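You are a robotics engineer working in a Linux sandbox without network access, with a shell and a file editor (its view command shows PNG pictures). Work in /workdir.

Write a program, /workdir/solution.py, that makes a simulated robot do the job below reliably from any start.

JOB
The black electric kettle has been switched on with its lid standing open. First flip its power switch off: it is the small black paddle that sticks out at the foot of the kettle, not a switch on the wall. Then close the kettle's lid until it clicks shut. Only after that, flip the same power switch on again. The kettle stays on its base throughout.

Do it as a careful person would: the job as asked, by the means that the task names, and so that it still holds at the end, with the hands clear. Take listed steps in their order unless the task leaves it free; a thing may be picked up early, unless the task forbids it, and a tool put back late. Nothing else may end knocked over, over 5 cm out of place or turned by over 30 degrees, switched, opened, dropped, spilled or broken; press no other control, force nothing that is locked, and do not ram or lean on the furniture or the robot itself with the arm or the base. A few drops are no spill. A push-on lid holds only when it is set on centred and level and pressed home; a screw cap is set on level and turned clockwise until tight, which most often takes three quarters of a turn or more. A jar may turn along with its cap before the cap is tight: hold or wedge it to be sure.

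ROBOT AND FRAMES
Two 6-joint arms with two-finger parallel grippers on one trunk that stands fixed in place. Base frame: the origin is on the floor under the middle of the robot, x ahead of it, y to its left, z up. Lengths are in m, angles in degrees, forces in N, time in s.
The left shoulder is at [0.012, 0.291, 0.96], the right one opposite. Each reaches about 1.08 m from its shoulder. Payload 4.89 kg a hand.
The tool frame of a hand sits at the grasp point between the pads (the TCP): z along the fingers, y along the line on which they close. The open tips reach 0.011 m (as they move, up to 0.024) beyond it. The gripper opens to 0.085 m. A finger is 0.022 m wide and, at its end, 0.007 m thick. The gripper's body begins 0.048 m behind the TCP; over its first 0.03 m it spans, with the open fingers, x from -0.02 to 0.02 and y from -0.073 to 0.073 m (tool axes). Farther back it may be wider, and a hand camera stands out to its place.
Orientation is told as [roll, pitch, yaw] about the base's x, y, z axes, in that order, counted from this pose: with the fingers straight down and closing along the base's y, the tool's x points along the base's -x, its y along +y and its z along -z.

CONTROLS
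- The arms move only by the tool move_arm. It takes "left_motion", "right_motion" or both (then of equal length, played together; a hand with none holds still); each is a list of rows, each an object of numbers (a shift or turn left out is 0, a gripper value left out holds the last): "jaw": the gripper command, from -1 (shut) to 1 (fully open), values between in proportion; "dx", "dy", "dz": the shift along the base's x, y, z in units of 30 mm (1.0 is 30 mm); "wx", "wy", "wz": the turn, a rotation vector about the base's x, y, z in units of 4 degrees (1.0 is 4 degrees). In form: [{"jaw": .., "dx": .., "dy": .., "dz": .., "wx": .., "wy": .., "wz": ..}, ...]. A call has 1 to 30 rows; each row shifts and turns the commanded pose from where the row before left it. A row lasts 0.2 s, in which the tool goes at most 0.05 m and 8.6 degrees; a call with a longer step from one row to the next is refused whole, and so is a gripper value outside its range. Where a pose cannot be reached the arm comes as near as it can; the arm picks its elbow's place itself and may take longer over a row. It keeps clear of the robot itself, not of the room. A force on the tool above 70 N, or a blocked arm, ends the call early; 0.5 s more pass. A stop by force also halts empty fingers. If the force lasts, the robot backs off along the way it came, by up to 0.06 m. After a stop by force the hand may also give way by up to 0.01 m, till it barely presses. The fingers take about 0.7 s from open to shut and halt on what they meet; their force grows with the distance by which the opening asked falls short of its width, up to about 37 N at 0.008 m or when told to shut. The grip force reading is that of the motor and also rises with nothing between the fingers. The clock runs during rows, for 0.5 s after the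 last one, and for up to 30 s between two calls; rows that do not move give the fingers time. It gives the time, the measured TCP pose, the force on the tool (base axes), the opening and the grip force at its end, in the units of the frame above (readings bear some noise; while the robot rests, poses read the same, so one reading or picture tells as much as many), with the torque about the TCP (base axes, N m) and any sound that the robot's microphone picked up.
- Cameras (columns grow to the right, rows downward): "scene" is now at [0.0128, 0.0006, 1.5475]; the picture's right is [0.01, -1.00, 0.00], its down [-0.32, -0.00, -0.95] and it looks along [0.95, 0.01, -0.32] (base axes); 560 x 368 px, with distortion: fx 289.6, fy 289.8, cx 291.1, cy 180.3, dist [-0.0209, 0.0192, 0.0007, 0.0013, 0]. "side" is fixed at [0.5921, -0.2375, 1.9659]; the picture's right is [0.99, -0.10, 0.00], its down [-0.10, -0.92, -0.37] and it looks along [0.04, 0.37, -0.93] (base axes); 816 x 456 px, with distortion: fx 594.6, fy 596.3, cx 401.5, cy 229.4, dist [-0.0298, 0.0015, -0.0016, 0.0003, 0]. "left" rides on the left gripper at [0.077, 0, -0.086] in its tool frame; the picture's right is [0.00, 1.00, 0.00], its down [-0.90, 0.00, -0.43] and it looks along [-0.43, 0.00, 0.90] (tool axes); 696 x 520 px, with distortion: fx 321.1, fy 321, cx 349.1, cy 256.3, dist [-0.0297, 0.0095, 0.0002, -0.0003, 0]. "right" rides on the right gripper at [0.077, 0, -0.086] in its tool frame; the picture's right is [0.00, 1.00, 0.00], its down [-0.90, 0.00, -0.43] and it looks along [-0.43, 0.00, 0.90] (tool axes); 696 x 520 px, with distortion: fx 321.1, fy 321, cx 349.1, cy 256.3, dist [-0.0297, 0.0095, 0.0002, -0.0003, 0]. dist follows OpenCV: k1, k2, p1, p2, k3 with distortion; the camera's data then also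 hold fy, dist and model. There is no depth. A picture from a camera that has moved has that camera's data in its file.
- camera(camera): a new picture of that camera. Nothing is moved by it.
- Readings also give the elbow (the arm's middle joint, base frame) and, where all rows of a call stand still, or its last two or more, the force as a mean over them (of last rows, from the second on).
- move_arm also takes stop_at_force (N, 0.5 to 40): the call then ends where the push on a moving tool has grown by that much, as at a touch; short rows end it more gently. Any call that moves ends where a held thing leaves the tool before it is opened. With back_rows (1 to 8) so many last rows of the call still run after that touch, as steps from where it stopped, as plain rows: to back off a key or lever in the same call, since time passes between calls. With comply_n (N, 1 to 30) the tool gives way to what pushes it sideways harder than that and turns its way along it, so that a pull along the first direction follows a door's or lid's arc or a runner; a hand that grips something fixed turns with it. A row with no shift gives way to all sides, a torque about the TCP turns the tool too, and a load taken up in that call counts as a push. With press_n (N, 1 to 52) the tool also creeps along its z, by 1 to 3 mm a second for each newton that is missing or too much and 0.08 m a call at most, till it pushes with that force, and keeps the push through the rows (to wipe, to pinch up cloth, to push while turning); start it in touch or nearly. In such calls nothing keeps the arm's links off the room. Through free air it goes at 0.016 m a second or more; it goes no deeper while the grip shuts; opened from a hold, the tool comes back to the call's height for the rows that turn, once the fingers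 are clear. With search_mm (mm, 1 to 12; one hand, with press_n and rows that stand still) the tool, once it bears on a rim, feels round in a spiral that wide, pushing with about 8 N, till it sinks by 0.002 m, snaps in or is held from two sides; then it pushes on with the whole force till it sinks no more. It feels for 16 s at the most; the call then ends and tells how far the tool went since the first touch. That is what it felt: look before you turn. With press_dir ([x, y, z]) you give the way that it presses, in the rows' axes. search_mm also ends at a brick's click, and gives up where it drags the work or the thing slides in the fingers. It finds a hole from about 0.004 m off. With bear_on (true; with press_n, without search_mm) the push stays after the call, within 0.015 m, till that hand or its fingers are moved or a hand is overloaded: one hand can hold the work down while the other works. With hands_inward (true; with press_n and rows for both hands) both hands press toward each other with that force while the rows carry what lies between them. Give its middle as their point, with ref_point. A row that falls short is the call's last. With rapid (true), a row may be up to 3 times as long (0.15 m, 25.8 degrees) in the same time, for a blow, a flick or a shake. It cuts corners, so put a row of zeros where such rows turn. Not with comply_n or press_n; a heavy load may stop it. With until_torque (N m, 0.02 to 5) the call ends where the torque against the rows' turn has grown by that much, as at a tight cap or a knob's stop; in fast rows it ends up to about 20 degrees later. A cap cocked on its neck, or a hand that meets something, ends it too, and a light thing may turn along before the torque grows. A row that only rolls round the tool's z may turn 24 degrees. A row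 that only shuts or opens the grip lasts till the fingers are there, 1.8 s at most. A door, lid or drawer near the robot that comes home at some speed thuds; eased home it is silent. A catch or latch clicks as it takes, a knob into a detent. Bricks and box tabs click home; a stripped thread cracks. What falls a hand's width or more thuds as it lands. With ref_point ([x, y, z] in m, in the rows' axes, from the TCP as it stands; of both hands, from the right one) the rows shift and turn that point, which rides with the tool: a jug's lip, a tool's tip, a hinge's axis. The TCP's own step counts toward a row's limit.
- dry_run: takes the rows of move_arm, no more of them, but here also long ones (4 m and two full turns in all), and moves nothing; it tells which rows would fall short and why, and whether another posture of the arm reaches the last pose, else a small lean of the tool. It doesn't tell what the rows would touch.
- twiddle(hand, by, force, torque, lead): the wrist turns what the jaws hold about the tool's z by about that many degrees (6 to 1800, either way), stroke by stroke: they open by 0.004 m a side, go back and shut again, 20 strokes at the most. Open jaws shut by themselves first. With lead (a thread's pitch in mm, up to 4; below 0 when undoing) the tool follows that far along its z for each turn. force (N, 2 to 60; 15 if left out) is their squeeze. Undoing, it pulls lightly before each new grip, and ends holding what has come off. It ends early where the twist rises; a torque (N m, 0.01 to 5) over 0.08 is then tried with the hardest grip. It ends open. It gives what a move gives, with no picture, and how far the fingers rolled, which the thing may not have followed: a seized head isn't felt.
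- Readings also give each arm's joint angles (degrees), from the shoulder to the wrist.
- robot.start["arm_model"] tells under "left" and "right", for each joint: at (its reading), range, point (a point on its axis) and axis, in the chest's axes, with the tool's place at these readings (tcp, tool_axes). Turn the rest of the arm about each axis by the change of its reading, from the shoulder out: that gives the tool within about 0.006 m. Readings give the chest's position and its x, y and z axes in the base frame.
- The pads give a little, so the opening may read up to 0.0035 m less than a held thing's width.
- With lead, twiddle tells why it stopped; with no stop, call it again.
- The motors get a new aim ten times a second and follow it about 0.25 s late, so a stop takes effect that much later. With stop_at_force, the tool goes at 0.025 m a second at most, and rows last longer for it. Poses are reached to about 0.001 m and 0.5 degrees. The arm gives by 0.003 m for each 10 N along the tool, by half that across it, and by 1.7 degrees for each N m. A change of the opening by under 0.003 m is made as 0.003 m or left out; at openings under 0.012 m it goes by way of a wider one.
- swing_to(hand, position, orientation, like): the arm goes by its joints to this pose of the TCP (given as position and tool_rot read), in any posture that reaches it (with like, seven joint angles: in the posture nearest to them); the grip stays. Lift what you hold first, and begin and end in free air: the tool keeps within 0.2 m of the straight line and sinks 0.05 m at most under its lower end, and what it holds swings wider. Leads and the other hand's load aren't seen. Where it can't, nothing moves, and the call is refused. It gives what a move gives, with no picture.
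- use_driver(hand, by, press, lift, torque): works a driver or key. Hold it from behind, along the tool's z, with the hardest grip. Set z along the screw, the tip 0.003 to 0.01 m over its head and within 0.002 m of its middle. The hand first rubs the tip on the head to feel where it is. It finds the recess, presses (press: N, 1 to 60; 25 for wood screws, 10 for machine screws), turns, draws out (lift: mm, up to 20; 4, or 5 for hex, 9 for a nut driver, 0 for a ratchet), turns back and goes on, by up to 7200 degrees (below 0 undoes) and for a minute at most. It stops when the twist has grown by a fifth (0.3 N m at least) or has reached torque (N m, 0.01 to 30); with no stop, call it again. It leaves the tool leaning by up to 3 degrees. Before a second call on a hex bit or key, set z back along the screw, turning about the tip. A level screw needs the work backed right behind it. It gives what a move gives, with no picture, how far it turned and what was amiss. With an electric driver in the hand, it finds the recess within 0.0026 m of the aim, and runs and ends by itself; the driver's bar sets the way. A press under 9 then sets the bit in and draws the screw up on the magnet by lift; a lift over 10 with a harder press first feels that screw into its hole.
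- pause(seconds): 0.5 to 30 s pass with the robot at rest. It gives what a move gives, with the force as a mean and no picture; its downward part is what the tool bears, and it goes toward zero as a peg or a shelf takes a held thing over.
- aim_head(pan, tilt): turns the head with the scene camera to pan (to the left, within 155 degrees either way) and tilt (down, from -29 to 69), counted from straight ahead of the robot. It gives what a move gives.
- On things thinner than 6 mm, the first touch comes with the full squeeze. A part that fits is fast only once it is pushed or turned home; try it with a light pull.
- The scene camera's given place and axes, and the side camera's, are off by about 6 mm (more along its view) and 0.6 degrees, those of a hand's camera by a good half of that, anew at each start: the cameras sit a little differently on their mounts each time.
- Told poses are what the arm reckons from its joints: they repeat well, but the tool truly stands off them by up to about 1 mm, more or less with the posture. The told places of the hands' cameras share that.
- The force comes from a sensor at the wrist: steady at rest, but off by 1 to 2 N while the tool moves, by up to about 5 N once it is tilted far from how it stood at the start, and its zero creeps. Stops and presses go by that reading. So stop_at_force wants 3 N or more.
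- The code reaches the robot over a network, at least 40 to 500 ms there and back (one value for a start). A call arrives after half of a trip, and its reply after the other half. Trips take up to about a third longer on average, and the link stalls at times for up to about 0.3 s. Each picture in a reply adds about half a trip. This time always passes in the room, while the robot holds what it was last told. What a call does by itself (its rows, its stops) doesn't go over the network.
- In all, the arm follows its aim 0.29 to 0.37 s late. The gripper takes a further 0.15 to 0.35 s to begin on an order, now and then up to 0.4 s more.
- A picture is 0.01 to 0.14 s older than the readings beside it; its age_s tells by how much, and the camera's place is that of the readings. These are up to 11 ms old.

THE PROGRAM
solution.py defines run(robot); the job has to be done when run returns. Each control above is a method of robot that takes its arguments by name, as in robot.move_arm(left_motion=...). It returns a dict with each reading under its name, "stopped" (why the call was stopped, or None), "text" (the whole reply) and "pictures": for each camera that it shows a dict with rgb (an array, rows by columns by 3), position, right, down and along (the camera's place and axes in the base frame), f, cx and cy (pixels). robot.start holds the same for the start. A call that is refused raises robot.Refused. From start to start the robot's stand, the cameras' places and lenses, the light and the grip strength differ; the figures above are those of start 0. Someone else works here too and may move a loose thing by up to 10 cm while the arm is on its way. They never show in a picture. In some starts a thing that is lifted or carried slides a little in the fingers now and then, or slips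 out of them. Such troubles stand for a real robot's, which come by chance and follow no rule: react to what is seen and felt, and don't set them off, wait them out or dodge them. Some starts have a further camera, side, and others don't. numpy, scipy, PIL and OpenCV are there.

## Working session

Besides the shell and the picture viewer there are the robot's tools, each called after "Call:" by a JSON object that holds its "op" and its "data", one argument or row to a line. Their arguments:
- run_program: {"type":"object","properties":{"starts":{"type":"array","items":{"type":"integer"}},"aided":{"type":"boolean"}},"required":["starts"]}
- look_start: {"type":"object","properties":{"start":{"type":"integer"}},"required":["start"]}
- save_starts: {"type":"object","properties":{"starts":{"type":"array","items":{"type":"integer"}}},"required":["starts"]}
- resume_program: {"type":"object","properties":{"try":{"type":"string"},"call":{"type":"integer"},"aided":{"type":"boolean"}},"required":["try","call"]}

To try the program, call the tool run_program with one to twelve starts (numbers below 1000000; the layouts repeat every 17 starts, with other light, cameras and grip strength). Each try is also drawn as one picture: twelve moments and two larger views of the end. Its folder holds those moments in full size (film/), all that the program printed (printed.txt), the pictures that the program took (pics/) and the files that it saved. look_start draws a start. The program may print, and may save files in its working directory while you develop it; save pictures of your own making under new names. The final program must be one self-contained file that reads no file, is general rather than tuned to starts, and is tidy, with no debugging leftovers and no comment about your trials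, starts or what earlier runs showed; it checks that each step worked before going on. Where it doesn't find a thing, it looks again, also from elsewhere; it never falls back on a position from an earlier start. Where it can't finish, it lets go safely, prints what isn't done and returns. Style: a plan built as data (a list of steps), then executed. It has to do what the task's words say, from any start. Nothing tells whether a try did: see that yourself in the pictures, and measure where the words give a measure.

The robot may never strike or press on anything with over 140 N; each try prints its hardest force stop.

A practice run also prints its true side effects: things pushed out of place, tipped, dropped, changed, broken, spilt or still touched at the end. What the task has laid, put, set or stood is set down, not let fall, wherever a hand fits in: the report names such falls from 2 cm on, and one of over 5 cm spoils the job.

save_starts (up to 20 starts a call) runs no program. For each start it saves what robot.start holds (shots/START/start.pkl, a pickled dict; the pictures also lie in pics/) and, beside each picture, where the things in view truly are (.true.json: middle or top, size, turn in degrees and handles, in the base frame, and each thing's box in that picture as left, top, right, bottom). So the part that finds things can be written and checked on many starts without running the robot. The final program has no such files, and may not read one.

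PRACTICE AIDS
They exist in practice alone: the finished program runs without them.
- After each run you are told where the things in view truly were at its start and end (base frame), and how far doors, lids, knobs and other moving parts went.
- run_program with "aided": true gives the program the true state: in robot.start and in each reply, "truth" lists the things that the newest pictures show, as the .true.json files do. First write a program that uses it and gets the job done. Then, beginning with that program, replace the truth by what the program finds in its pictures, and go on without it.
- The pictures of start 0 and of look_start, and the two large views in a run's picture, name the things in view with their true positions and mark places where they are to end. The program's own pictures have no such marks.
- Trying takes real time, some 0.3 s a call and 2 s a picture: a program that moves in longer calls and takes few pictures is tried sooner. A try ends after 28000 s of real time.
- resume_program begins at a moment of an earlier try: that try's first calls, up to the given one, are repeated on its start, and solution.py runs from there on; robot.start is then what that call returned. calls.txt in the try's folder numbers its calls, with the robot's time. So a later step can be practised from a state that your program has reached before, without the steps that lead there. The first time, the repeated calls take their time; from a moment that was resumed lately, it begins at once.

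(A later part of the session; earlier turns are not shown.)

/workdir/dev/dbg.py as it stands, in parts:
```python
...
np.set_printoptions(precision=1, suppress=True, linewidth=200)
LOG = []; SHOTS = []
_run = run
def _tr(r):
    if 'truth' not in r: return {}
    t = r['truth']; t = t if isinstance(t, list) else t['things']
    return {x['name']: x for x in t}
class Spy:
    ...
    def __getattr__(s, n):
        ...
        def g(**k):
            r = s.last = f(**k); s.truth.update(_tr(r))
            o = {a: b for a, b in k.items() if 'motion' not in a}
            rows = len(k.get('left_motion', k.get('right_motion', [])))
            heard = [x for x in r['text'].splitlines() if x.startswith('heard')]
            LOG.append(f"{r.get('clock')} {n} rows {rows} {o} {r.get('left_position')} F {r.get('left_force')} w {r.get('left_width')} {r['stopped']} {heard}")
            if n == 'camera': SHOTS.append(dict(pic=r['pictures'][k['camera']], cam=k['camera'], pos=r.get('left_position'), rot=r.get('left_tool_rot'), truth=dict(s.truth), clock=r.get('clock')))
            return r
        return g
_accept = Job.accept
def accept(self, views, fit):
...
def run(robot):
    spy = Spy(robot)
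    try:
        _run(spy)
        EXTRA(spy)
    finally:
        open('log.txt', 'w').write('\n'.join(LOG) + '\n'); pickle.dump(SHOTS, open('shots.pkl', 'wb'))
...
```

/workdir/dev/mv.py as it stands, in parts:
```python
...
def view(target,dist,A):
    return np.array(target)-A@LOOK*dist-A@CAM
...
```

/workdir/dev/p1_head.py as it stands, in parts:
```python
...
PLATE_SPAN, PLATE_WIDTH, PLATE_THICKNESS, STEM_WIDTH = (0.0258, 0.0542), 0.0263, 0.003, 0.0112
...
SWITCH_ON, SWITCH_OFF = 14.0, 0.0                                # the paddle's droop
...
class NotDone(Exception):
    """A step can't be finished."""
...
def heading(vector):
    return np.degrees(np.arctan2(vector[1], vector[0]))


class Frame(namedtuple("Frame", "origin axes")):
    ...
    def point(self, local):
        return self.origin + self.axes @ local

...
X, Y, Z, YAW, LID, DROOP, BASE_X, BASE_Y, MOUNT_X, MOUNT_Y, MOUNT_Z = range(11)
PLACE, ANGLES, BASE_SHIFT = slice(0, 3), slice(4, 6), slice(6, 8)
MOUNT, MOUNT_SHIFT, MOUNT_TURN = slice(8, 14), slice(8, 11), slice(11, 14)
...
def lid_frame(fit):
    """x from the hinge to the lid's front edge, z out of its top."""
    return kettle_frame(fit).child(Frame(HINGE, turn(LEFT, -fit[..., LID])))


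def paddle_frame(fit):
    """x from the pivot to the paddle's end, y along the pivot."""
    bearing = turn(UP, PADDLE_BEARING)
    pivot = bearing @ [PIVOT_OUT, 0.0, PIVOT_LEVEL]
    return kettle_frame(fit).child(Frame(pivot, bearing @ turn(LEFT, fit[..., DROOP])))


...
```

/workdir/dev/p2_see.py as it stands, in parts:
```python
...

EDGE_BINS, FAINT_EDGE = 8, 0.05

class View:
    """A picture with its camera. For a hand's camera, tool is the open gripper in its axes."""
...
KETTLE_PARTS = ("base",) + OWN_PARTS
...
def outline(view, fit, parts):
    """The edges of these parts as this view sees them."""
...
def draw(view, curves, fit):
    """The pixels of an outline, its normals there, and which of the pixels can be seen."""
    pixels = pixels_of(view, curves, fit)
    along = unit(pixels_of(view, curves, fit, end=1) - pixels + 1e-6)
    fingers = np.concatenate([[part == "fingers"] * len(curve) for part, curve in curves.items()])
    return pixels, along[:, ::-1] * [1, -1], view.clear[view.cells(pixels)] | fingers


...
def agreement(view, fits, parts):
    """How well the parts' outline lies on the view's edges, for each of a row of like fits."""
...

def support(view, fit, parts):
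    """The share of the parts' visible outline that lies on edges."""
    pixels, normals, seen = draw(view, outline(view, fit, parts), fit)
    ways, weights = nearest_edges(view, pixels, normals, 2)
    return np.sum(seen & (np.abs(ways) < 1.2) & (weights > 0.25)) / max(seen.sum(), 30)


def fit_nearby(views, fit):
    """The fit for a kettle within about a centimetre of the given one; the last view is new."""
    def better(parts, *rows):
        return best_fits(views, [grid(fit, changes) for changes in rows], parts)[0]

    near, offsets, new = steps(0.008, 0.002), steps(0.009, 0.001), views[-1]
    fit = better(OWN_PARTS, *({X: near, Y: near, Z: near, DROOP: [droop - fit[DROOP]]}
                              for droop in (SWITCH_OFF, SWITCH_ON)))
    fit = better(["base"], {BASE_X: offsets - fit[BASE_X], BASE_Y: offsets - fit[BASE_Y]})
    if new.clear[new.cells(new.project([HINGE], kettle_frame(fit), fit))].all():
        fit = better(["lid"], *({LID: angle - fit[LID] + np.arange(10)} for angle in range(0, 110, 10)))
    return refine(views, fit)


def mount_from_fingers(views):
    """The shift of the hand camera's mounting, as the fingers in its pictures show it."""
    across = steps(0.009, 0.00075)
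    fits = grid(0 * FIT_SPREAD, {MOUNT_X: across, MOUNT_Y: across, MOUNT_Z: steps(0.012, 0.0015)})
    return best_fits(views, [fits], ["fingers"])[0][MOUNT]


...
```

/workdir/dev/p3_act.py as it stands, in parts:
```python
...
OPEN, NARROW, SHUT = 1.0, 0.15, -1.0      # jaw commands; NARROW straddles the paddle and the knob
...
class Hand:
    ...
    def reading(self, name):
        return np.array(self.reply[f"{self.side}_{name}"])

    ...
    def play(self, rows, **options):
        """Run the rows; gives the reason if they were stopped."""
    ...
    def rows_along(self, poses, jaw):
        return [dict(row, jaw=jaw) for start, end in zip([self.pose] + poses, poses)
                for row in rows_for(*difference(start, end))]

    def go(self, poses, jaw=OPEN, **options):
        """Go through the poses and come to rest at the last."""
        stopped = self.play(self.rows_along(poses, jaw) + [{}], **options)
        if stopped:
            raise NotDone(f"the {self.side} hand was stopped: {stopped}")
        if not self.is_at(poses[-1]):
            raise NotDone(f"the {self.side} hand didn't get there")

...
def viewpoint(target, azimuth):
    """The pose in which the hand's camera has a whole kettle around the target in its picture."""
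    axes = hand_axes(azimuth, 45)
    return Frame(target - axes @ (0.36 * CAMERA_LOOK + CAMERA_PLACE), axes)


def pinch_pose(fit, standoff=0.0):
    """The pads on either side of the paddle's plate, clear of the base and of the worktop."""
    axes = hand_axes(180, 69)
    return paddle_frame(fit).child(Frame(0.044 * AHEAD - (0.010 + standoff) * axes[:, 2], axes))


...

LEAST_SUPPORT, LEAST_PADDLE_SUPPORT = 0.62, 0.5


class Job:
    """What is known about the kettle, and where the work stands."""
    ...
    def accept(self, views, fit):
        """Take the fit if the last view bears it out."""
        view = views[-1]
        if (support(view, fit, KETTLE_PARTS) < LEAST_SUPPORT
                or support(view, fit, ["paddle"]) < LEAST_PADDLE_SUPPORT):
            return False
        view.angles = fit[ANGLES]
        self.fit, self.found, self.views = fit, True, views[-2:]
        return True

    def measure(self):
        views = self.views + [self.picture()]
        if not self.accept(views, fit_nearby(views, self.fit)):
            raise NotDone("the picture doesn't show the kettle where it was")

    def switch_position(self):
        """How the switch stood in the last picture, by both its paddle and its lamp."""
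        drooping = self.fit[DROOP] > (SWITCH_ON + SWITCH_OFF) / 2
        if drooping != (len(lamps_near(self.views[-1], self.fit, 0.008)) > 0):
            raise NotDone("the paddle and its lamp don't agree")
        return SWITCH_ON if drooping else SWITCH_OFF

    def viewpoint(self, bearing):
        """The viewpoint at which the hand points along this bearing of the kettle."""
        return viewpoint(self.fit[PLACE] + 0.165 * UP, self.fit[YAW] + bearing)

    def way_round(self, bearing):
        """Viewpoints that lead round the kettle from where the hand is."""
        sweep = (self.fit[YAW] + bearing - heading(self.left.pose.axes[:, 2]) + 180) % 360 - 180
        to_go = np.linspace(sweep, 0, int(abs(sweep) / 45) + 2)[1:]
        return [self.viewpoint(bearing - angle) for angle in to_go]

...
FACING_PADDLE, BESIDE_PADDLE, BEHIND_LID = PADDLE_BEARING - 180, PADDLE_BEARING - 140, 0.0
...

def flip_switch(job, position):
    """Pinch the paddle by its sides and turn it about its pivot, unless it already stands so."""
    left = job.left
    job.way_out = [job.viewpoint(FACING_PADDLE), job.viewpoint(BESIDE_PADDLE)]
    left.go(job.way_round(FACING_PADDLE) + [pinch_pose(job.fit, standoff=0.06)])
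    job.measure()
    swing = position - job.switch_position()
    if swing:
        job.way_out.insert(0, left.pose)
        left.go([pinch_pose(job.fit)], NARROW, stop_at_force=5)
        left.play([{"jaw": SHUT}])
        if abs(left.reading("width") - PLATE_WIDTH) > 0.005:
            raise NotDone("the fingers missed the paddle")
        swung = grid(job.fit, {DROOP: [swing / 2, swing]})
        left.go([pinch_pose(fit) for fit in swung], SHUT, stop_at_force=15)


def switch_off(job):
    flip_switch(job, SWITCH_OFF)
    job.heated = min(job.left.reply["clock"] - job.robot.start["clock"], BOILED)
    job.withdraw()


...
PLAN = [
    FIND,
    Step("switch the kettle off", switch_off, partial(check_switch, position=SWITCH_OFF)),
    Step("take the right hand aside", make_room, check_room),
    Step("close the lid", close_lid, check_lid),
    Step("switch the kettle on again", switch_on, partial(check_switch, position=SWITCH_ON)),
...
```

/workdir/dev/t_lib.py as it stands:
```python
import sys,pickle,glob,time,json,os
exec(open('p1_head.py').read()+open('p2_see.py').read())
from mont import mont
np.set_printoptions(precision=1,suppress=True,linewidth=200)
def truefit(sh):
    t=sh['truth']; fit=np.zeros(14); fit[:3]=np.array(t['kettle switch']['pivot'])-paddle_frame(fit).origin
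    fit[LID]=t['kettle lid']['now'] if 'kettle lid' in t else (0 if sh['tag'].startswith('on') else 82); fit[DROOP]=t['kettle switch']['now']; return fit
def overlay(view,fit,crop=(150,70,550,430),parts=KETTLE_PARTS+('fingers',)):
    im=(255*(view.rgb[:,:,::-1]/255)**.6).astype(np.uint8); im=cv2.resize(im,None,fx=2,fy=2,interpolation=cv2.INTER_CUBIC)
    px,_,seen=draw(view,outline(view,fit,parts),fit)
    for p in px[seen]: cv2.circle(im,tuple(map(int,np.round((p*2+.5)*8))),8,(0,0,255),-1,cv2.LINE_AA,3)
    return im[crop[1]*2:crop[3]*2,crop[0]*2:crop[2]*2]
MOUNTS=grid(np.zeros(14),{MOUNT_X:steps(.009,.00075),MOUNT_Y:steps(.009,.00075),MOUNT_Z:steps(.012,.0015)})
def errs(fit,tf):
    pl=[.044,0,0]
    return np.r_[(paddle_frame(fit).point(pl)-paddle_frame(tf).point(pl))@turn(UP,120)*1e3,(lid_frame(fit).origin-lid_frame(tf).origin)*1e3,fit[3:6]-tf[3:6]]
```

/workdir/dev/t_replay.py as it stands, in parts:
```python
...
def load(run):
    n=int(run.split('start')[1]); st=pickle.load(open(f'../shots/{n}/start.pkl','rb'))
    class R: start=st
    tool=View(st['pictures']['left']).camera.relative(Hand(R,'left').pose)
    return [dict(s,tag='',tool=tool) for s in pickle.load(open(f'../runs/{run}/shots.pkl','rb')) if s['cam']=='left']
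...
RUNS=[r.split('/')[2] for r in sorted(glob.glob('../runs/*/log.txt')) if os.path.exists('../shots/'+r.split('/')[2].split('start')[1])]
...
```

```bash
cd /workdir/dev; cat > t_neg2.py <<'EOF'
from t_replay import *
def stats(v,f):
    o={}
    for name,parts in (('all',KETTLE_PARTS),('pad',['paddle']),('body',['body']),('base',['base']),('lid',['lid'])):
        curves=outline(v,f,parts); px,nm,seen=draw(v,curves,f)
        o['s_'+name]=support(v,f,parts)
        o['a_'+name]=agreement(v,f[None],parts)[0]/max(seen.sum(),30)
        o['n_'+name]=seen.sum()
    o['s_fing']=support(v,f,['fingers'])
    return o
def neg(run,seed):
    rng=np.random.default_rng(seed); out=[]; mount=None
    for k,sh in enumerate(load(run)):
        v=View(sh['pic'],sh['tool']); near=v.tool.origin[2]<1.1
        if mount is None: mount=mount_from_fingers([v])
        if not near and heading(v.tool.axes[:,2])<-40: continue
        tf=truefit(sh); tf[MOUNT]=mount
        for _ in range(8):
            f=tf.copy(); a=rng.uniform(0,6.28); d=rng.choice([rng.uniform(.008,.03),rng.uniform(.02,.1)]); f[:2]+=d*np.array([np.cos(a),np.sin(a)]); f[YAW]=rng.choice([0,rng.uniform(-25,25)])
            f=fit_nearby([v],f)
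            e=np.linalg.norm(paddle_frame(f).point([.044,0,0])-paddle_frame(tf).point([.044,0,0]))*1e3
            eh=np.linalg.norm(lid_frame(f).origin-lid_frame(tf).origin)*1e3
            out.append(dict(stats(v,f),near=near,e=e,eh=eh,run=run,k=k,fit=f,kind='neg'))
    views=[];fit=None;state=None
    for k,sh in enumerate(load(run)):
        v=View(sh['pic'],sh['tool']); t=sh['truth']; near=v.tool.origin[2]<1.1
        now=(t['kettle switch']['now']>7,t['kettle lid']['now']>40)
        if now!=state: views=[]
        state=now
        if fit is None:
            fit=truefit(sh); fit[:3]+=rng.uniform(-.004,.004,3); fit[YAW]=rng.uniform(-2,1); fit[MOUNT]=mount
        vs=views+[v]; f=fit=fit_nearby(vs,fit); v.angles=f[ANGLES]; views=vs[-2:]
        if near or heading(v.tool.axes[:,2])>-40: out.append(dict(stats(v,f),near=near,e=0,eh=0,run=run,k=k,fit=f,kind='pos'))
    return out
if __name__=='__main__':
    cv2.setNumThreads(1)
    with Pool(2) as p: R=sum(p.starmap(neg,[(r,s) for r in RUNS for s in range(2)]),[])
    pickle.dump(R,open('neg.pkl','wb'))
EOF
OMP_NUM_THREADS=1 python t_neg2.py; cat > t_neg3.py <<'EOF'
import pickle,numpy as np
np.set_printoptions(precision=2,suppress=True,linewidth=200)
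R=pickle.load(open('neg.pkl','rb'))
for near in (True,False):
    P=[r for r in R if r['near']==near and r['kind']=='pos']; N=[r for r in R if r['near']==near and r['kind']=='neg' and max(r['e'],r['eh'])>12]
    print('near',near,len(P),len(N))
    for k in [k for k in P[0] if k[:2] in('s_','a_')]+['n_all']:
        p=np.array([r[k] for r in P]); n=np.array([r[k] for r in N])
        print('  ',k,'pos',np.percentile(p,[0,5,50]),'neg',np.percentile(n,[50,95,99,100]),'neg above min pos %.3f'%(n>p.min()).mean())
EOF
python t_neg3.py
```

```text
near True 58 411
   s_all pos [0.7  0.71 0.8 ] neg [0.44 0.68 0.74 0.77] neg above min pos 0.034
   a_all pos [0.2  0.2  0.22] neg [0.04 0.15 0.2  0.23] neg above min pos 0.007
   s_pad pos [0.64 0.68 0.82] neg [0.41 0.66 0.86 0.93] neg above min pos 0.063
   a_pad pos [0.25 0.28 0.31] neg [0.04 0.14 0.34 0.38] neg above min pos 0.024
   s_body pos [0.41 0.58 0.77] neg [0.47 0.76 0.84 0.89] neg above min pos 0.628
   a_body pos [0.07 0.1  0.14] neg [0.05 0.18 0.2  0.23] neg above min pos 0.411
   s_base pos [0.76 0.79 0.86] neg [0.42 0.77 0.9  0.93] neg above min pos 0.054
   a_base pos [0.17 0.19 0.22] neg [0.03 0.19 0.22 0.25] neg above min pos 0.080
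   s_lid pos [0. 0. 0.] neg [0. 0. 0. 0.] neg above min pos 0.000
   a_lid pos [0. 0. 0.] neg [0. 0. 0. 0.] neg above min pos 0.000
   s_fing pos [0.86 0.88 0.95] neg [0.95 0.98 0.98 0.99] neg above min pos 0.949
   n_all pos [120. 120. 130.] neg [126. 142. 148. 152.] neg above min pos 0.718
near False 108 781
   s_all pos [0.75 0.78 0.84] neg [0.48 0.68 0.74 0.75] neg above min pos 0.001
   a_all pos [0.2  0.2  0.25] neg [0.06 0.15 0.19 0.21] neg above min pos 0.009
   s_pad pos [0.73 0.8  0.89] neg [0.45 0.68 0.75 0.82] neg above min pos 0.014
   a_pad pos [0.22 0.24 0.28] neg [0.02 0.1  0.19 0.24] neg above min pos 0.004
   s_body pos [0.62 0.69 0.8 ] neg [0.49 0.69 0.76 0.84] neg above min pos 0.157
   a_body pos [0.18 0.18 0.22] neg [0.05 0.16 0.19 0.22] neg above min pos 0.027
   s_base pos [0.73 0.85 0.94] neg [0.54 0.96 0.98 1.  ] neg above min pos 0.175
   a_base pos [0.14 0.16 0.21] neg [0.03 0.21 0.22 0.23] neg above min pos 0.173
   s_lid pos [0.56 0.64 0.86] neg [0.44 0.7  0.85 0.93] neg above min pos 0.201
   a_lid pos [0.13 0.16 0.32] neg [0.09 0.24 0.33 0.35] neg above min pos 0.234
   s_fing pos [0.79 0.85 0.94] neg [0.94 0.98 0.99 1.  ] neg above min pos 0.976
   n_all pos [251. 252. 273.] neg [282. 304. 304. 304.] neg above min pos 0.964
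```

```bash
cd /workdir/dev; python - <<'EOF'
import pickle,numpy as np
np.set_printoptions(precision=2,suppress=True,linewidth=200)
R=pickle.load(open('neg.pkl','rb'))
for near in (True,False):
    N=[r for r in R if r['near']==near and r['kind']=='neg' and max(r['e'],r['eh'])>12]
    for t in (.12,.13,.14,.15):
        P=[r for r in N if r['a_all']>t and r['a_pad']>t]
        print(near,t,len(P),'of',len(N),[(round(r['e']),round(r['eh']),round(r['fit'][3])) for r in sorted(P,key=lambda r:-r['e'])[:8]])
for run in sorted({r['run'] for r in R}):
    P=[r for r in R if r['run']==run and r['kind']=='pos']; print(run,round(min(r['a_all'] for r in P),2),round(min(r['a_pad'] for r in P),2))
EOF
```

```text
True 0.12 17 of 411 [(25, 30, -9), (21, 21, -1), (20, 20, 0), (19, 18, -1), (17, 16, -2), (17, 15, -2), (16, 17, 1), (14, 10, -8)]
True 0.13 17 of 411 [(25, 30, -9), (21, 21, -1), (20, 20, 0), (19, 18, -1), (17, 16, -2), (17, 15, -2), (16, 17, 1), (14, 10, -8)]
True 0.14 15 of 411 [(21, 21, -1), (20, 20, 0), (19, 18, -1), (17, 16, -2), (17, 15, -2), (16, 17, 1), (14, 10, -8), (13, 11, -3)]
True 0.15 14 of 411 [(21, 21, -1), (20, 20, 0), (19, 18, -1), (17, 16, -2), (17, 15, -2), (16, 17, 1), (14, 10, -8), (13, 11, -3)]
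False 0.12 21 of 781 [(23, 14, -11), (22, 14, -12), (20, 11, -10), (20, 8, -5), (19, 7, -5), (18, 7, -5), (16, 9, -10), (15, 2, 4)]
False 0.13 14 of 781 [(23, 14, -11), (20, 11, -10), (20, 8, -5), (19, 7, -5), (18, 7, -5), (15, 2, 4), (14, 9, -10), (14, 8, -9)]
False 0.14 8 of 781 [(23, 14, -11), (20, 11, -10), (20, 8, -5), (19, 7, -5), (18, 7, -5), (15, 2, 4), (14, 2, 4), (2, 13, -8)]
False 0.15 7 of 781 [(20, 11, -10), (20, 8, -5), (19, 7, -5), (18, 7, -5), (15, 2, 4), (14, 2, 4), (2, 13, -8)]
014_start0 0.24 0.23
015_start1 0.2 0.25
015_start2 0.21 0.26
015_start3 0.24 0.26
015_start4 0.21 0.26
015_start5 0.21 0.25
015_start6 0.22 0.25
018_start10 0.2 0.25
018_start11 0.2 0.23
018_start12 0.22 0.22
018_start7 0.21 0.25
018_start8 0.22 0.24
018_start9 0.2 0.22
```

```bash
cd /workdir; python - <<'EOF'
s=open('dev/p2_see.py').read()
a=s.index('def support('); b=s.index('def fit_nearby')
s=s[:a]+'''def borne_out(view, fit):
    """Whether both the whole kettle and its paddle lie on the view's edges."""
    def per_point(parts):
        seen = draw(view, outline(view, fit, parts), fit)[2]
        return agreement(view, fit[None], parts)[0] / max(seen.sum(), 30)

    return min(per_point(KETTLE_PARTS), per_point(["paddle"])) > LEAST_AGREEMENT


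'''+s[b:]
s=s.replace("EDGE_BINS, FAINT_EDGE = 8, 0.05","EDGE_BINS, FAINT_EDGE, LEAST_AGREEMENT = 8, 0.05, 0.13")
open('dev/p2_see.py','w').write(s)
s=open('dev/p3_act.py').read()
s=s.replace('''LEAST_SUPPORT, LEAST_PADDLE_SUPPORT = 0.62, 0.5


''','')
s=s.replace('''        view = views[-1]
        if (support(view, fit, KETTLE_PARTS) < LEAST_SUPPORT
                or support(view, fit, ["paddle"]) < LEAST_PADDLE_SUPPORT):
            return False
        view.angles = fit[ANGLES]
''','''        if not borne_out(views[-1], fit):
            return False
        views[-1].angles = fit[ANGLES]
''')
open('dev/p3_act.py','w').write(s)
s=open('dev/dbg.py').read()
s=s.replace("_accept = Job.accept","""def support(view, fit, parts):
    return agreement(view, fit[None], parts)[0] / max(draw(view, outline(view, fit, parts), fit)[2].sum(), 30)
_accept = Job.accept""")
s=s.replace("dict(pic=r['pictures'][k['camera']],","dict(tool=TOOL[0], pic=r['pictures'][k['camera']],").replace("LOG = []; SHOTS = []","LOG = []; SHOTS = []; TOOL = [None]")
s=s.replace("    spy = Spy(robot)\n","    spy = Spy(robot); TOOL[0] = tuple(Job(spy).tool); BEFORE(spy)\n")+"def BEFORE(spy): pass\n"
open('dev/dbg.py','w').write(s)
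EOF
cat > dev/modeA.py <<'EOF'
def BEFORE(spy):
    spy.start = dict(spy.start, pictures={k: dict(p, rgb=0 * np.asarray(p['rgb'])) for k, p in spy.start['pictures'].items()})
def shifted(action, by):
    done = []
    def g(job):
        if not done:
            done.append(1); job.fit = job.fit.copy(); job.fit[:4] += by; job.views = []
        action(job)
    return g
PLAN[3] = PLAN[3]._replace(action=shifted(close_lid, [-0.06, 0.07, 0, 12]))
PLAN[4] = PLAN[4]._replace(action=shifted(switch_on, [-0.05, 0.08, 0, -10]))
EOF
cat dev/p1_head.py dev/p2_see.py dev/p3_act.py dev/dbg.py dev/modeA.py > solution.py; python -c "import solution"
```

```text
(no output)
```

Call:
{"op": "run_program", "data": {
  "starts": [13,14,17],
  "aided": true
}}

```text
start 13: the program ran to its end; ended at 325 s after 55 calls; force stops 0; side effects: none; picture: runs/019_start13/film.png
truly, at the start (base frame, m): kettle switch middle [0.754, 0.024, 0.94], turned to 14.0 degrees (shut 0.0, open 14.0); kettle lid middle [0.753, -0.074, 1.183], turned to 81.9 degrees (shut 0.0, open 82.0); espresso machine power button middle [0.676, -0.311, 1.162], slid to -0.0 (shut 0.0, open 0.003); espresso machine single shot button middle [0.676, -0.353, 1.162], slid to -0.0 (shut 0.0, open 0.003); espresso machine double shot button middle [0.676, -0.395, 1.162], slid to -0.0 (shut 0.0, open 0.003); brew head clamp lever middle [0.755, -0.263, 1.182], turned to 0.0 degrees (shut 0.0, open 80.0)
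truly, at the end (base frame, m): kettle switch middle [0.756, 0.023, 0.939], turned to 14.0 degrees (shut 0.0, open 14.0); kettle lid middle [0.804, -0.075, 1.125], turned to -0.0 degrees (shut 0.0, open 82.0); electric kettle middle [0.777, -0.073, 1.024], turned 179.0 degrees; brew head clamp lever middle [0.755, -0.263, 1.182], turned to 0.0 degrees (shut 0.0, open 80.0); espresso machine power button middle [0.676, -0.311, 1.162], slid to -0.0 (shut 0.0, open 0.003); kettle base middle [0.805, -0.078, 0.921], turned 90.0 degrees; espresso machine single shot button middle [0.676, -0.353, 1.162], slid to -0.0 (shut 0.0, open 0.003); coffee filter holder middle [0.797, -0.339, 1.234], turned 80.0 degrees; brew head seal middle [0.74, -0.353, 1.103], slid to 0.0 (shut 0.0, open 0.012); espresso machine double shot button middle [0.676, -0.395, 1.162], slid to -0.0 (shut 0.0, open 0.003); kettle plug middle [1.02, 0.072, 1.166], turned -90.0 degrees; steel frothing jug middle [0.736, -0.333, 0.993], turned -90.0 degrees; kettle cord middle [0.97, 0.051, 0.974]; espresso machine middle [0.825, -0.353, 1.062], turned -90.0 degrees; kettle socket switch middle [1.029, 0.072, 1.204], turned to 14.0 degrees (shut 0.0, open 14.0); air fryer left temperature dial middle [0.678, -0.547, 1.15], turned to 160.0 degrees (shut 0.0, open 240.0)
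truly, parts that move: kettle switch turns from 0 (shut) to 14 (open) degrees: 14 at the start, -0 to 14 on the way, 14 at the end; kettle lid turns from 0 (shut) to 82 (open) degrees: 81.9 at the start, -0 to 81.9 on the way, -0 at the end; espresso machine power button slides from 0 (shut) to 3 (open) mm: -0 at the start, -0 to -0 on the way, -0 at the end; espresso machine single shot button slides from 0 (shut) to 3 (open) mm: -0 at the start, -0 to -0 on the way, -0 at the end; espresso machine double shot button slides from 0 (shut) to 3 (open) mm: -0 at the start, -0 to -0 on the way, -0 at the end; brew head clamp lever turns from 0 (shut) to 80 (open) degrees: 0 at the start, 0 to 0 on the way, 0 at the end; glass cupboard lower left flap turns from 0 (shut) to 88 (open) degrees: 0 at the start, 0 to 0 on the way, 0 at the end; kettle socket switch turns from 0 (shut) to 14 (open) degrees: 14 at the start, 14 to 14 on the way, 14 at the end
Trying to close the lid: the picture doesn't show the kettle where it was.
Trying to switch the kettle on again: the picture doesn't show the kettle where it was.
Done: the kettle was switched off, its lid clicked shut, and it is switched on again.

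start 14: the program ran to its end; ended at 776 s after 69 calls; force stops 0; side effects: none; picture: runs/019_start14/film.png
truly, at the start (base frame, m): kettle switch middle [0.804, 0.024, 0.94], turned to 14.0 degrees (shut 0.0, open 14.0); kettle lid middle [0.803, -0.074, 1.183], turned to 81.9 degrees (shut 0.0, open 82.0)
truly, at the end (base frame, m): kettle switch middle [0.804, 0.023, 0.939], turned to 14.0 degrees (shut 0.0, open 14.0); kettle lid middle [0.854, -0.074, 1.125], turned to -0.0 degrees (shut 0.0, open 82.0); electric kettle middle [0.826, -0.073, 1.024], turned 179.0 degrees; brew head clamp lever middle [0.805, -0.263, 1.182], turned to 0.0 degrees (shut 0.0, open 80.0); espresso machine power button middle [0.726, -0.311, 1.162], slid to -0.0 (shut 0.0, open 0.003); kettle base middle [0.855, -0.078, 0.921], turned 90.0 degrees; espresso machine single shot button middle [0.726, -0.353, 1.162], slid to -0.0 (shut 0.0, open 0.003); coffee filter holder middle [0.847, -0.339, 1.234], turned 80.0 degrees; brew head seal middle [0.79, -0.353, 1.103], slid to 0.0 (shut 0.0, open 0.012); espresso machine double shot button middle [0.726, -0.395, 1.162], slid to -0.0 (shut 0.0, open 0.003); steel frothing jug middle [0.786, -0.333, 0.993], turned -90.0 degrees; kettle plug middle [1.07, 0.072, 1.166], turned -90.0 degrees; espresso machine middle [0.875, -0.353, 1.062], turned -90.0 degrees; kettle cord middle [1.02, 0.051, 0.974]; kettle socket switch middle [1.079, 0.072, 1.204], turned to 14.0 degrees (shut 0.0, open 14.0); espresso machine plug middle [1.07, 0.146, 1.166], turned -90.0 degrees
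truly, parts that move: kettle switch turns from 0 (shut) to 14 (open) degrees: 14 at the start, -0 to 14 on the way, 14 at the end; kettle lid turns from 0 (shut) to 82 (open) degrees: 81.9 at the start, -0 to 81.9 on the way, -0 at the end; brew head clamp lever turns from 0 (shut) to 80 (open) degrees: 0 at the start, 0 to 0 on the way, 0 at the end; glass cupboard lower left flap turns from 0 (shut) to 88 (open) degrees: 0 at the start, 0 to 0 on the way, 0 at the end; espresso machine power button slides from 0 (shut) to 3 (open) mm: -0 at the start, -0 to -0 on the way, -0 at the end; kettle socket switch turns from 0 (shut) to 14 (open) degrees: 14 at the start, 14 to 14 on the way, 14 at the end; espresso machine socket switch turns from 0 (shut) to 14 (open) degrees: 14 at the start, 14 to 14 on the way, 14 at the end; pan top drawer slides from 0 (shut) to 445 (open) mm: 0 at the start, 0 to 0 on the way, 0 at the end
Trying to close the lid: the picture doesn't show the kettle where it was.
Trying to switch the kettle on again: the picture doesn't show the kettle where it was.
Done: the kettle was switched off, its lid clicked shut, and it is switched on again.

start 17: the program ran to its end; ended at 747 s after 69 calls; force stops 0; side effects: none; picture: runs/019_start17/film.png
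truly, at the start (base frame, m): kettle switch middle [0.854, 0.024, 0.94], turned to 14.0 degrees (shut 0.0, open 14.0); kettle lid middle [0.853, -0.074, 1.183], turned to 81.9 degrees (shut 0.0, open 82.0)
truly, at the end (base frame, m): kettle switch middle [0.854, 0.023, 0.939], turned to 14.0 degrees (shut 0.0, open 14.0); kettle lid middle [0.904, -0.074, 1.125], turned to -0.0 degrees (shut 0.0, open 82.0); electric kettle middle [0.877, -0.073, 1.024], turned 180.0 degrees; brew head clamp lever middle [0.855, -0.263, 1.182], turned to 0.0 degrees (shut 0.0, open 80.0); espresso machine power button middle [0.776, -0.311, 1.162], slid to -0.0 (shut 0.0, open 0.003); kettle base middle [0.905, -0.078, 0.921], turned 90.0 degrees; espresso machine single shot button middle [0.776, -0.353, 1.162], slid to -0.0 (shut 0.0, open 0.003); coffee filter holder middle [0.897, -0.339, 1.234], turned 80.0 degrees; brew head seal middle [0.84, -0.353, 1.103], slid to 0.0 (shut 0.0, open 0.012); espresso machine double shot button middle [0.776, -0.395, 1.162], slid to -0.0 (shut 0.0, open 0.003); steel frothing jug middle [0.836, -0.333, 0.993], turned -90.0 degrees; kettle plug middle [1.12, 0.072, 1.166], turned -90.0 degrees; espresso machine middle [0.925, -0.353, 1.062], turned -90.0 degrees; kettle cord middle [1.07, 0.051, 0.974]; kettle socket switch middle [1.129, 0.072, 1.204], turned to 14.0 degrees (shut 0.0, open 14.0); espresso machine plug middle [1.12, 0.146, 1.166], turned -90.0 degrees
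truly, parts that move: kettle switch turns from 0 (shut) to 14 (open) degrees: 14 at the start, 0 to 14 on the way, 14 at the end; kettle lid turns from 0 (shut) to 82 (open) degrees: 81.9 at the start, -0 to 81.9 on the way, -0 at the end; glass cupboard lower left flap turns from 0 (shut) to 88 (open) degrees: 0 at the start, 0 to 0 on the way, 0 at the end; brew head clamp lever turns from 0 (shut) to 80 (open) degrees: 0 at the start, 0 to 0 on the way, 0 at the end; espresso machine power button slides from 0 (shut) to 3 (open) mm: -0 at the start, -0 to -0 on the way, -0 at the end; kettle socket switch turns from 0 (shut) to 14 (open) degrees: 14 at the start, 14 to 14 on the way, 14 at the end; espresso machine socket switch turns from 0 (shut) to 14 (open) degrees: 14 at the start, 14 to 14 on the way, 14 at the end; pan top drawer slides from 0 (shut) to 445 (open) mm: 0 at the start, 0 to 0 on the way, 0 at the end
Trying to close the lid: the picture doesn't show the kettle where it was.
Trying to switch the kettle on again: the picture doesn't show the kettle where it was.
Done: the kettle was switched off, its lid clicked shut, and it is switched on again.
```

```bash
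cd /workdir; for s in 14 17; do echo "== $s"; grep -vE "pause|rows 3 \{\} .*\[\]$|camera rows" runs/019_start$s/log.txt | sed -e 's/ move_arm//' -e "s/'stop_at_force'/saf/" -e 's/true //g' -e 's/   FIT//' -e 's/None \[\]//' -e 's/hinge.*//' -e 's/stopped in.*/STOP/'| cut -c1-130; done
```

```text
== 14
2.3 rows 6 {} [0.4495, 0.2202, 1.2501] F [1.6, 0.4, -0.5] w 0.0851 
3.9 aim_head rows 0 {'pan': -15, 'tilt': 30} [0.4496, 0.2201, 1.2501] F [1.5, 0.1, -0.6] w 0.0851 
6.8 rows 4 {} [0.4402, 0.0794, 1.2301] F [1.5, 0.6, 0.3] w 0.0851 
8.4 aim_head rows 0 {'pan': -30, 'tilt': 30} [0.4403, 0.0795, 1.2301] F [1.8, 0.7, 0.2] w 0.0851 
11.3 rows 4 {} [0.5718, 0.0983, 1.2225] F [2.3, 0.4, -0.8] w 0.0851 
 sup 0.25 pad 0.30 lid 0.31 yaw -0.9 lid 81.5 droop 14.1 pivot err [-1.4  1.1 -3.7] sw 14.0 
15.4 rows 11 {} [0.7821, 0.0621, 0.9921] F [1.7, 0.4, -0.4] w 0.0851 
 sup 0.24 pad 0.35 lid 0.00 yaw -0.8 lid 81.5 droop 13.8 pivot err [-1.5  0.7 -2.2] sw 14.0 
19.6 rows 3 {saf: 5} [0.7993, 0.0311, 0.9442] F [1.3, 0.3, -0.2] w 0.0492 
21.9 rows 1 {} [0.7993, 0.0313, 0.9443] F [1.5, 0.3, 0.0] w 0.0261 
23.6 rows 3 {saf: 15} [0.8009, 0.0312, 0.9558] F [1.5, 2.8, -1.8] w 0.0257 None ['heard: click']
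27.9 rows 14 {} [0.649, 0.0039, 1.1859] F [2.6, 0.5, -0.7] w 0.0851 
 sup 0.25 pad 0.25 lid 0.36 yaw -1.1 lid 81.4 droop 0.2 pivot err [ 0.1  1.6 -2.8] sw 0.0 
30.9 rows 7 {} [0.6489, 0.0037, 1.1859] F [2.4, 0.3, -1.2] w 0.0851 
33.1 rows 5 {} [0.5791, -0.0473, 1.1854] F [2.2, 0.8, -1.4] w 0.0851 
 sup 0.04 pad 0.00 lid 0.07 yaw 10.5 lid 22.9 droop 0.0 pivot err [ 80.9  27.5 -13.5] sw 0.0 
36.1 rows 6 {} [0.5106, 0.1425, 1.2236] F [2.6, 0.0, -1.2] w 0.0851 
 sup 0.22 pad 0.25 lid 0.37 yaw -1.7 lid 80.0 droop 0.1 pivot err [-1.   2.4 -4.5] sw 0.0 
40.4 rows 7 {} [0.6338, -0.0705, 1.184] F [2.4, -0.2, -1.3] w 0.0851 
 sup 0.25 pad 0.28 lid 0.37 yaw -0.8 lid 81.1 droop 0.1 pivot err [ 0.9  0.5 -1.8] sw 0.0 
42.9 rows 4 {} [0.6919, -0.0699, 1.2064] F [3.5, 0.5, -2.2] w 0.0492 
51.2 rows 20 {saf: 6} [0.8515, -0.0742, 1.1706] F [2.3, 0.4, -1.0] w 0.0492 
54.2 rows 23 {saf: 4} [0.8515, -0.0743, 1.1568] F [3.4, -0.3, 1.0] w 0.0492 STOP
62.3 rows 3 {} [0.851, -0.0737, 1.1534] F [5.7, 0.0, 10.8] w 0.0495 None ['heard: click']
66.8 rows 9 {} [0.6341, -0.0711, 1.1841] F [2.7, 0.2, -0.8] w 0.0851 
 sup 0.23 pad 0.28 lid 0.27 yaw -1.3 lid 1.8 droop 0.2 pivot err [ 0.8 -1.1 -3.7] sw 0.0 
751.2 rows 16 {} [0.763, 0.1429, 1.0094] F [1.6, -0.3, 0.7] w 0.0851 
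 sup 0.02 pad -0.00 lid 0.00 yaw -9.6 lid 1.8 droop 14.0 pivot err [ 84.3 -10.2   5.3] sw 0.0 
755.8 rows 12 {} [0.6181, 0.1218, 1.187] F [3.3, 0.2, -1.3] w 0.0851 
757.6 rows 4 {} [0.5554, 0.1629, 1.2209] F [4.0, 0.4, -1.2] w 0.0851 
 sup 0.21 pad 0.24 lid 0.21 yaw 0.2 lid 1.1 droop -0.2 pivot err [-0.6  0.5 -5.3] sw 0.0 
762.9 rows 13 {} [0.788, 0.0482, 1.0092] F [2.1, -0.6, 0.4] w 0.0851 
 sup 0.22 pad 0.29 lid 0.00 yaw -0.9 lid 1.1 droop -0.3 pivot err [ 1.1  0.  -2.8] sw 0.0 
767.0 rows 3 {saf: 5} [0.7999, 0.0323, 0.9555] F [1.7, 0.2, 0.6] w 0.0492 
768.8 rows 1 {} [0.7999, 0.0324, 0.9556] F [0.7, 0.0, 1.0] w 0.0257 
770.6 rows 3 {saf: 15} [0.7994, 0.0333, 0.9463] F [5.3, -0.1, 2.4] w 0.0257 
775.2 rows 14 {} [0.649, 0.0014, 1.1821] F [3.4, 0.5, -1.1] w 0.0851 None ['heard: click']
 sup 0.21 pad 0.27 lid 0.17 yaw -1.1 lid 1.9 droop 14.1 pivot err [ 0.9  0.2 -2.5] sw 14.0 
== 17
2.1 rows 6 {} [0.4497, 0.2201, 1.2503] F [-0.9, 0.1, -0.5] w 0.0851 
3.7 aim_head rows 0 {'pan': -15, 'tilt': 30} [0.4498, 0.2207, 1.2504] F [-0.6, -0.1, -0.3] w 0.0851 
6.6 rows 4 {} [0.4398, 0.0806, 1.2296] F [-0.4, 0.5, -0.3] w 0.0851 
8.1 aim_head rows 0 {'pan': -30, 'tilt': 30} [0.4398, 0.0804, 1.2296] F [-0.6, 0.4, -0.3] w 0.0851 
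11.2 rows 5 {} [0.6131, 0.0987, 1.233] F [-1.1, 0.8, -0.4] w 0.0851 
 sup 0.24 pad 0.29 lid 0.33 yaw -0.2 lid 81.5 droop 14.3 pivot err [-2.9 -0.4 -1. ] sw 14.0 
15.3 rows 12 {} [0.833, 0.0609, 0.995] F [-0.7, 0.1, 0.4] w 0.0851 
 sup 0.24 pad 0.31 lid 0.00 yaw -0.5 lid 81.5 droop 14.3 pivot err [-1.5  0.6 -1.2] sw 14.0 
19.6 rows 3 {saf: 5} [0.849, 0.0311, 0.9452] F [-0.9, 0.2, 0.1] w 0.0493 
21.5 rows 1 {} [0.8491, 0.0314, 0.9452] F [-0.9, 0.8, 0.4] w 0.0259 
23.2 rows 3 {saf: 15} [0.8495, 0.031, 0.9565] F [-2.9, 1.9, 0.3] w 0.0256 None ['heard: click']
27.7 rows 14 {} [0.702, 0.001, 1.1884] F [-0.7, 0.7, -0.4] w 0.0851 
 sup 0.24 pad 0.23 lid 0.34 yaw -0.6 lid 81.9 droop 0.1 pivot err [ 0.1  0.1 -1.1] sw 0.0 
30.7 rows 7 {} [0.7022, 0.0013, 1.1883] F [-0.8, 0.6, -0.3] w 0.0851 
32.7 rows 5 {} [0.6296, -0.0486, 1.1872] F [-0.4, 1.0, -0.9] w 0.0851 
 sup 0.04 pad 0.00 lid 0.06 yaw 10.8 lid 21.9 droop 14.1 pivot err [83.  38.6 -9.6] sw 0.0 
35.6 rows 6 {} [0.5593, 0.138, 1.225] F [-1.1, 0.0, -0.5] w 0.0851 
 sup 0.23 pad 0.23 lid 0.37 yaw -1.1 lid 81.3 droop 0.2 pivot err [-1.3 -0.  -1.5] sw 0.0 
39.8 rows 7 {} [0.6865, -0.0714, 1.1879] F [-0.5, 1.3, -0.4] w 0.0851 
 sup 0.25 pad 0.26 lid 0.36 yaw -0.6 lid 81.5 droop 0.2 pivot err [ 0.9  0.3 -1.2] sw 0.0 
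42.3 rows 4 {} [0.7409, -0.0728, 1.2068] F [-1.0, 1.1, -1.1] w 0.0493 
50.5 rows 20 {saf: 6} [0.9016, -0.075, 1.1714] F [-0.5, 0.7, -0.5] w 0.0493 
53.4 rows 23 {saf: 4} [0.9013, -0.075, 1.1577] F [-1.0, 0.4, 0.8] w 0.0493 STOP
63.1 rows 3 {} [0.9008, -0.0738, 1.1542] F [3.6, -0.5, 13.4] w 0.0496 None ['heard: click']
69.6 rows 9 {} [0.6868, -0.0722, 1.1886] F [-0.7, 0.6, -0.2] w 0.0851 
 sup 0.23 pad 0.27 lid 0.29 yaw -0.5 lid 2.5 droop 0.1 pivot err [-0.1 -1.1 -2.5] sw 0.0 
722.1 rows 16 {} [0.8134, 0.1405, 1.0113] F [0.1, -0.2, 0.0] w 0.0851 
 sup 0.02 pad 0.02 lid 0.00 yaw -10.8 lid 2.5 droop -0.1 pivot err [99.4 -4.7  7.6] sw 0.0 
726.7 rows 12 {} [0.6675, 0.1201, 1.1869] F [-0.5, 0.2, -0.4] w 0.0851 
728.5 rows 4 {} [0.6051, 0.1585, 1.223] F [-0.4, 0.2, -1.0] w 0.0851 
 sup 0.20 pad 0.28 lid 0.18 yaw 1.0 lid 1.7 droop -0.0 pivot err [-1.2 -0.3 -1.6] sw 0.0 
733.9 rows 13 {} [0.8384, 0.0479, 1.0127] F [-0.3, 0.0, 0.1] w 0.0851 
 sup 0.21 pad 0.27 lid 0.00 yaw -0.1 lid 1.7 droop -0.2 pivot err [ 0.6  0.8 -1.4] sw 0.0 
738.1 rows 3 {saf: 5} [0.8486, 0.0322, 0.9571] F [0.2, -0.1, 0.3] w 0.0493 
740.6 rows 1 {} [0.8486, 0.0323, 0.9572] F [1.2, -0.4, 0.6] w 0.0256 
742.3 rows 3 {saf: 15} [0.8485, 0.0324, 0.945] F [0.7, 2.4, 0.5] w 0.0256 None ['heard: click']
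746.5 rows 14 {} [0.7001, -0.0018, 1.1876] F [-0.6, 0.5, -0.4] w 0.0851 
 sup 0.22 pad 0.29 lid 0.20 yaw -0.2 lid 2.5 droop 14.1 pivot err [-1.3 -0.5 -2.5] sw 14.0 
```

```bash
cd /workdir; tail -8 runs/019_start14/calls.txt; cat > dev/modeB.py <<'EOF'
def run(robot):
    left = Hand(robot, 'left')
    def show(tag):
        r = left.reply; t = _tr(r).get('kettle switch', {})
        print(tag, r['left_position'], r['left_tool_rot'], 'F', r['left_force'], 'T', r['left_torque'], r['left_width'], 'elbow', r['left_elbow'], t.get('now'), t.get('pivot'), [x for x in r['text'].splitlines() if x.startswith('heard')])
    show('start')
    for k in range(3):
        left.play([{}, {}]); show('wait')
    left.play([{'jaw': NARROW}, {}, {}]); show('open')
    left.play([{}, {}]); show('wait')
EOF
cat dev/p1_head.py dev/p2_see.py dev/p3_act.py dev/dbg.py dev/modeB.py > solution.py
```

```text
62 758.0 s camera
63 762.9 s move_arm
64 763.2 s camera
65 767.0 s move_arm
66 768.8 s move_arm
67 770.6 s move_arm
68 775.2 s move_arm
69 775.6 s camera
```

Call:
{"op": "resume_program", "data": {
  "try": "019_start14",
  "call": 67,
  "aided": true
}}

```text
start 14: the program ran to its end; ended at 778 s after 5 calls; force stops 0; side effects: none; picture: runs/020_start14/film.png
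truly, at the start (base frame, m): kettle switch middle [0.804, 0.024, 0.94], turned to 14.0 degrees (shut 0.0, open 14.0); kettle lid middle [0.803, -0.074, 1.183], turned to 81.9 degrees (shut 0.0, open 82.0)
truly, at the end (base frame, m): kettle switch middle [0.804, 0.024, 0.939], turned to 14.0 degrees (shut 0.0, open 14.0); kettle lid middle [0.853, -0.074, 1.125], turned to -0.0 degrees (shut 0.0, open 82.0); electric kettle middle [0.826, -0.072, 1.024], turned 179.0 degrees; kettle base middle [0.855, -0.078, 0.921], turned 90.0 degrees; kettle cord middle [1.02, 0.051, 0.974]; espresso machine cord middle [1.048, -0.017, 0.949]; kettle plug middle [1.07, 0.072, 1.166], turned -90.0 degrees; espresso machine plug middle [1.07, 0.146, 1.166], turned -90.0 degrees; brew head clamp lever middle [0.805, -0.263, 1.182], turned to 0.0 degrees (shut 0.0, open 80.0); steel frothing jug middle [0.786, -0.333, 0.993], turned -90.0 degrees; kettle socket switch middle [1.079, 0.072, 1.204], turned to 14.0 degrees (shut 0.0, open 14.0); orange canister middle [0.85, 0.418, 0.971], turned -76.0 degrees; espresso machine socket switch middle [1.079, 0.146, 1.204], turned to 14.0 degrees (shut 0.0, open 14.0); wooden canister lid middle [0.85, 0.418, 1.034], turned -90.0 degrees; espresso machine middle [0.875, -0.353, 1.062], turned -90.0 degrees; espresso machine power button middle [0.726, -0.311, 1.162], slid to -0.0 (shut 0.0, open 0.003)
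truly, parts that move: kettle switch turns from 0 (shut) to 14 (open) degrees: 14 at the start, -0 to 14 on the way, 14 at the end; kettle lid turns from 0 (shut) to 82 (open) degrees: 81.9 at the start, -0 to 81.9 on the way, -0 at the end; brew head clamp lever turns from 0 (shut) to 80 (open) degrees: 0 at the start, 0 to 0 on the way, 0 at the end; glass cupboard lower left flap turns from 0 (shut) to 88 (open) degrees: 0 at the start, 0 to 0 on the way, 0 at the end; espresso machine power button slides from 0 (shut) to 3 (open) mm: -0 at the start, -0 to -0 on the way, -0 at the end; kettle socket switch turns from 0 (shut) to 14 (open) degrees: 14 at the start, 14 to 14 on the way, 14 at the end; espresso machine socket switch turns from 0 (shut) to 14 (open) degrees: 14 at the start, 14 to 14 on the way, 14 at the end; pan top drawer slides from 0 (shut) to 445 (open) mm: 0 at the start, 0 to 0 on the way, 0 at the end
start [0.7996, 0.0336, 0.9463] [0.1, -35.0, -61.0] F [5.3, -0.1, 2.4] T [-0.26, 0.19, -0.31] 0.0257 elbow [0.3263, 0.3619, 1.2871] 8.9 [0.823, -0.01, 0.948] []
wait [0.7989, 0.0326, 0.9441] [0.0, -34.6, -60.8] F [5.6, -2.4, -0.3] T [-0.04, 0.24, -0.07] 0.0257 elbow [0.326, 0.3609, 1.2858] 13.7 [0.823, -0.01, 0.948] ['heard: click']
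wait [0.7988, 0.0326, 0.9441] [0.0, -34.6, -60.7] F [5.0, -2.3, 0.0] T [-0.09, 0.33, -0.09] 0.0257 elbow [0.326, 0.3609, 1.2858] 13.7 [0.823, -0.01, 0.948] []
wait [0.7987, 0.0326, 0.9441] [0.0, -34.5, -60.7] F [3.6, -2.6, -0.3] T [-0.06, 0.26, -0.18] 0.0257 elbow [0.326, 0.3609, 1.2858] 13.7 [0.822, -0.01, 0.948] []
open [0.799, 0.0331, 0.9443] [0.0, -34.5, -61.2] F [2.8, -0.4, -0.4] T [-0.06, 0.29, -0.17] 0.0485 elbow [0.327, 0.3609, 1.2861] 14.0 [0.823, -0.01, 0.948] []
wait [0.799, 0.0331, 0.9443] [0.0, -34.5, -61.2] F [2.9, -0.1, -0.2] T [-0.06, 0.31, -0.18] 0.0485 elbow [0.327, 0.3609, 1.2861] 14.0 [0.823, -0.01, 0.948] []
```

```bash
cd /workdir; python - <<'EOF'
s=open('dev/p3_act.py').read()
old=s[s.index('def flip_switch'):s.index('def switch_off')]
new='''def push_paddle(hand, pose):
    """Bring the pinched paddle to the pose till it clicks, making up for what the arm gives."""
    clicks = hand.clicks
    for _ in range(3):
        if hand.play(hand.rows_along([pose], SHUT) + [{}], stop_at_force=25) or hand.clicks > clicks:
            return


def flip_switch(job, position):
    """Pinch the paddle by its sides and turn it about its pivot, unless it already stands so."""
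    left = job.left
    job.way_out = [job.viewpoint(FACING_PADDLE), job.viewpoint(BESIDE_PADDLE)]
    left.go(job.way_round(FACING_PADDLE) + [pinch_pose(job.fit, standoff=0.06)])
    job.measure()
    if job.switch_position() == position:
        return
    job.way_out.insert(0, left.pose)
    left.go([pinch_pose(job.fit)], NARROW, stop_at_force=5)
    left.play([{"jaw": SHUT}])
    if abs(left.reading("width") - PLATE_WIDTH) > 0.005:
        raise NotDone("the fingers missed the paddle")
    job.fit[DROOP] = position
    push_paddle(left, pinch_pose(job.fit))


'''
s=s.replace(old,new)
open('dev/p3_act.py','w').write(s)
EOF
cat > dev/modeC.py <<'EOF'
_press = press_lid
def press_lid(hand, clicks):
    try:
        _press(hand, type('Never', (), {'__eq__': lambda s, o: True})())
    except NotDone as e:
        print('hard press:', e)
_check = check_switch
def once(job, seen=[]):
    _check(job, SWITCH_ON)
    if not seen:
        seen.append(1); raise NotDone('forced')
PLAN[4] = PLAN[4]._replace(check=once)
EOF
cat dev/p1_head.py dev/p2_see.py dev/p3_act.py dev/dbg.py dev/modeC.py > solution.py; python -c "import solution"
```

```text
(no output)
```

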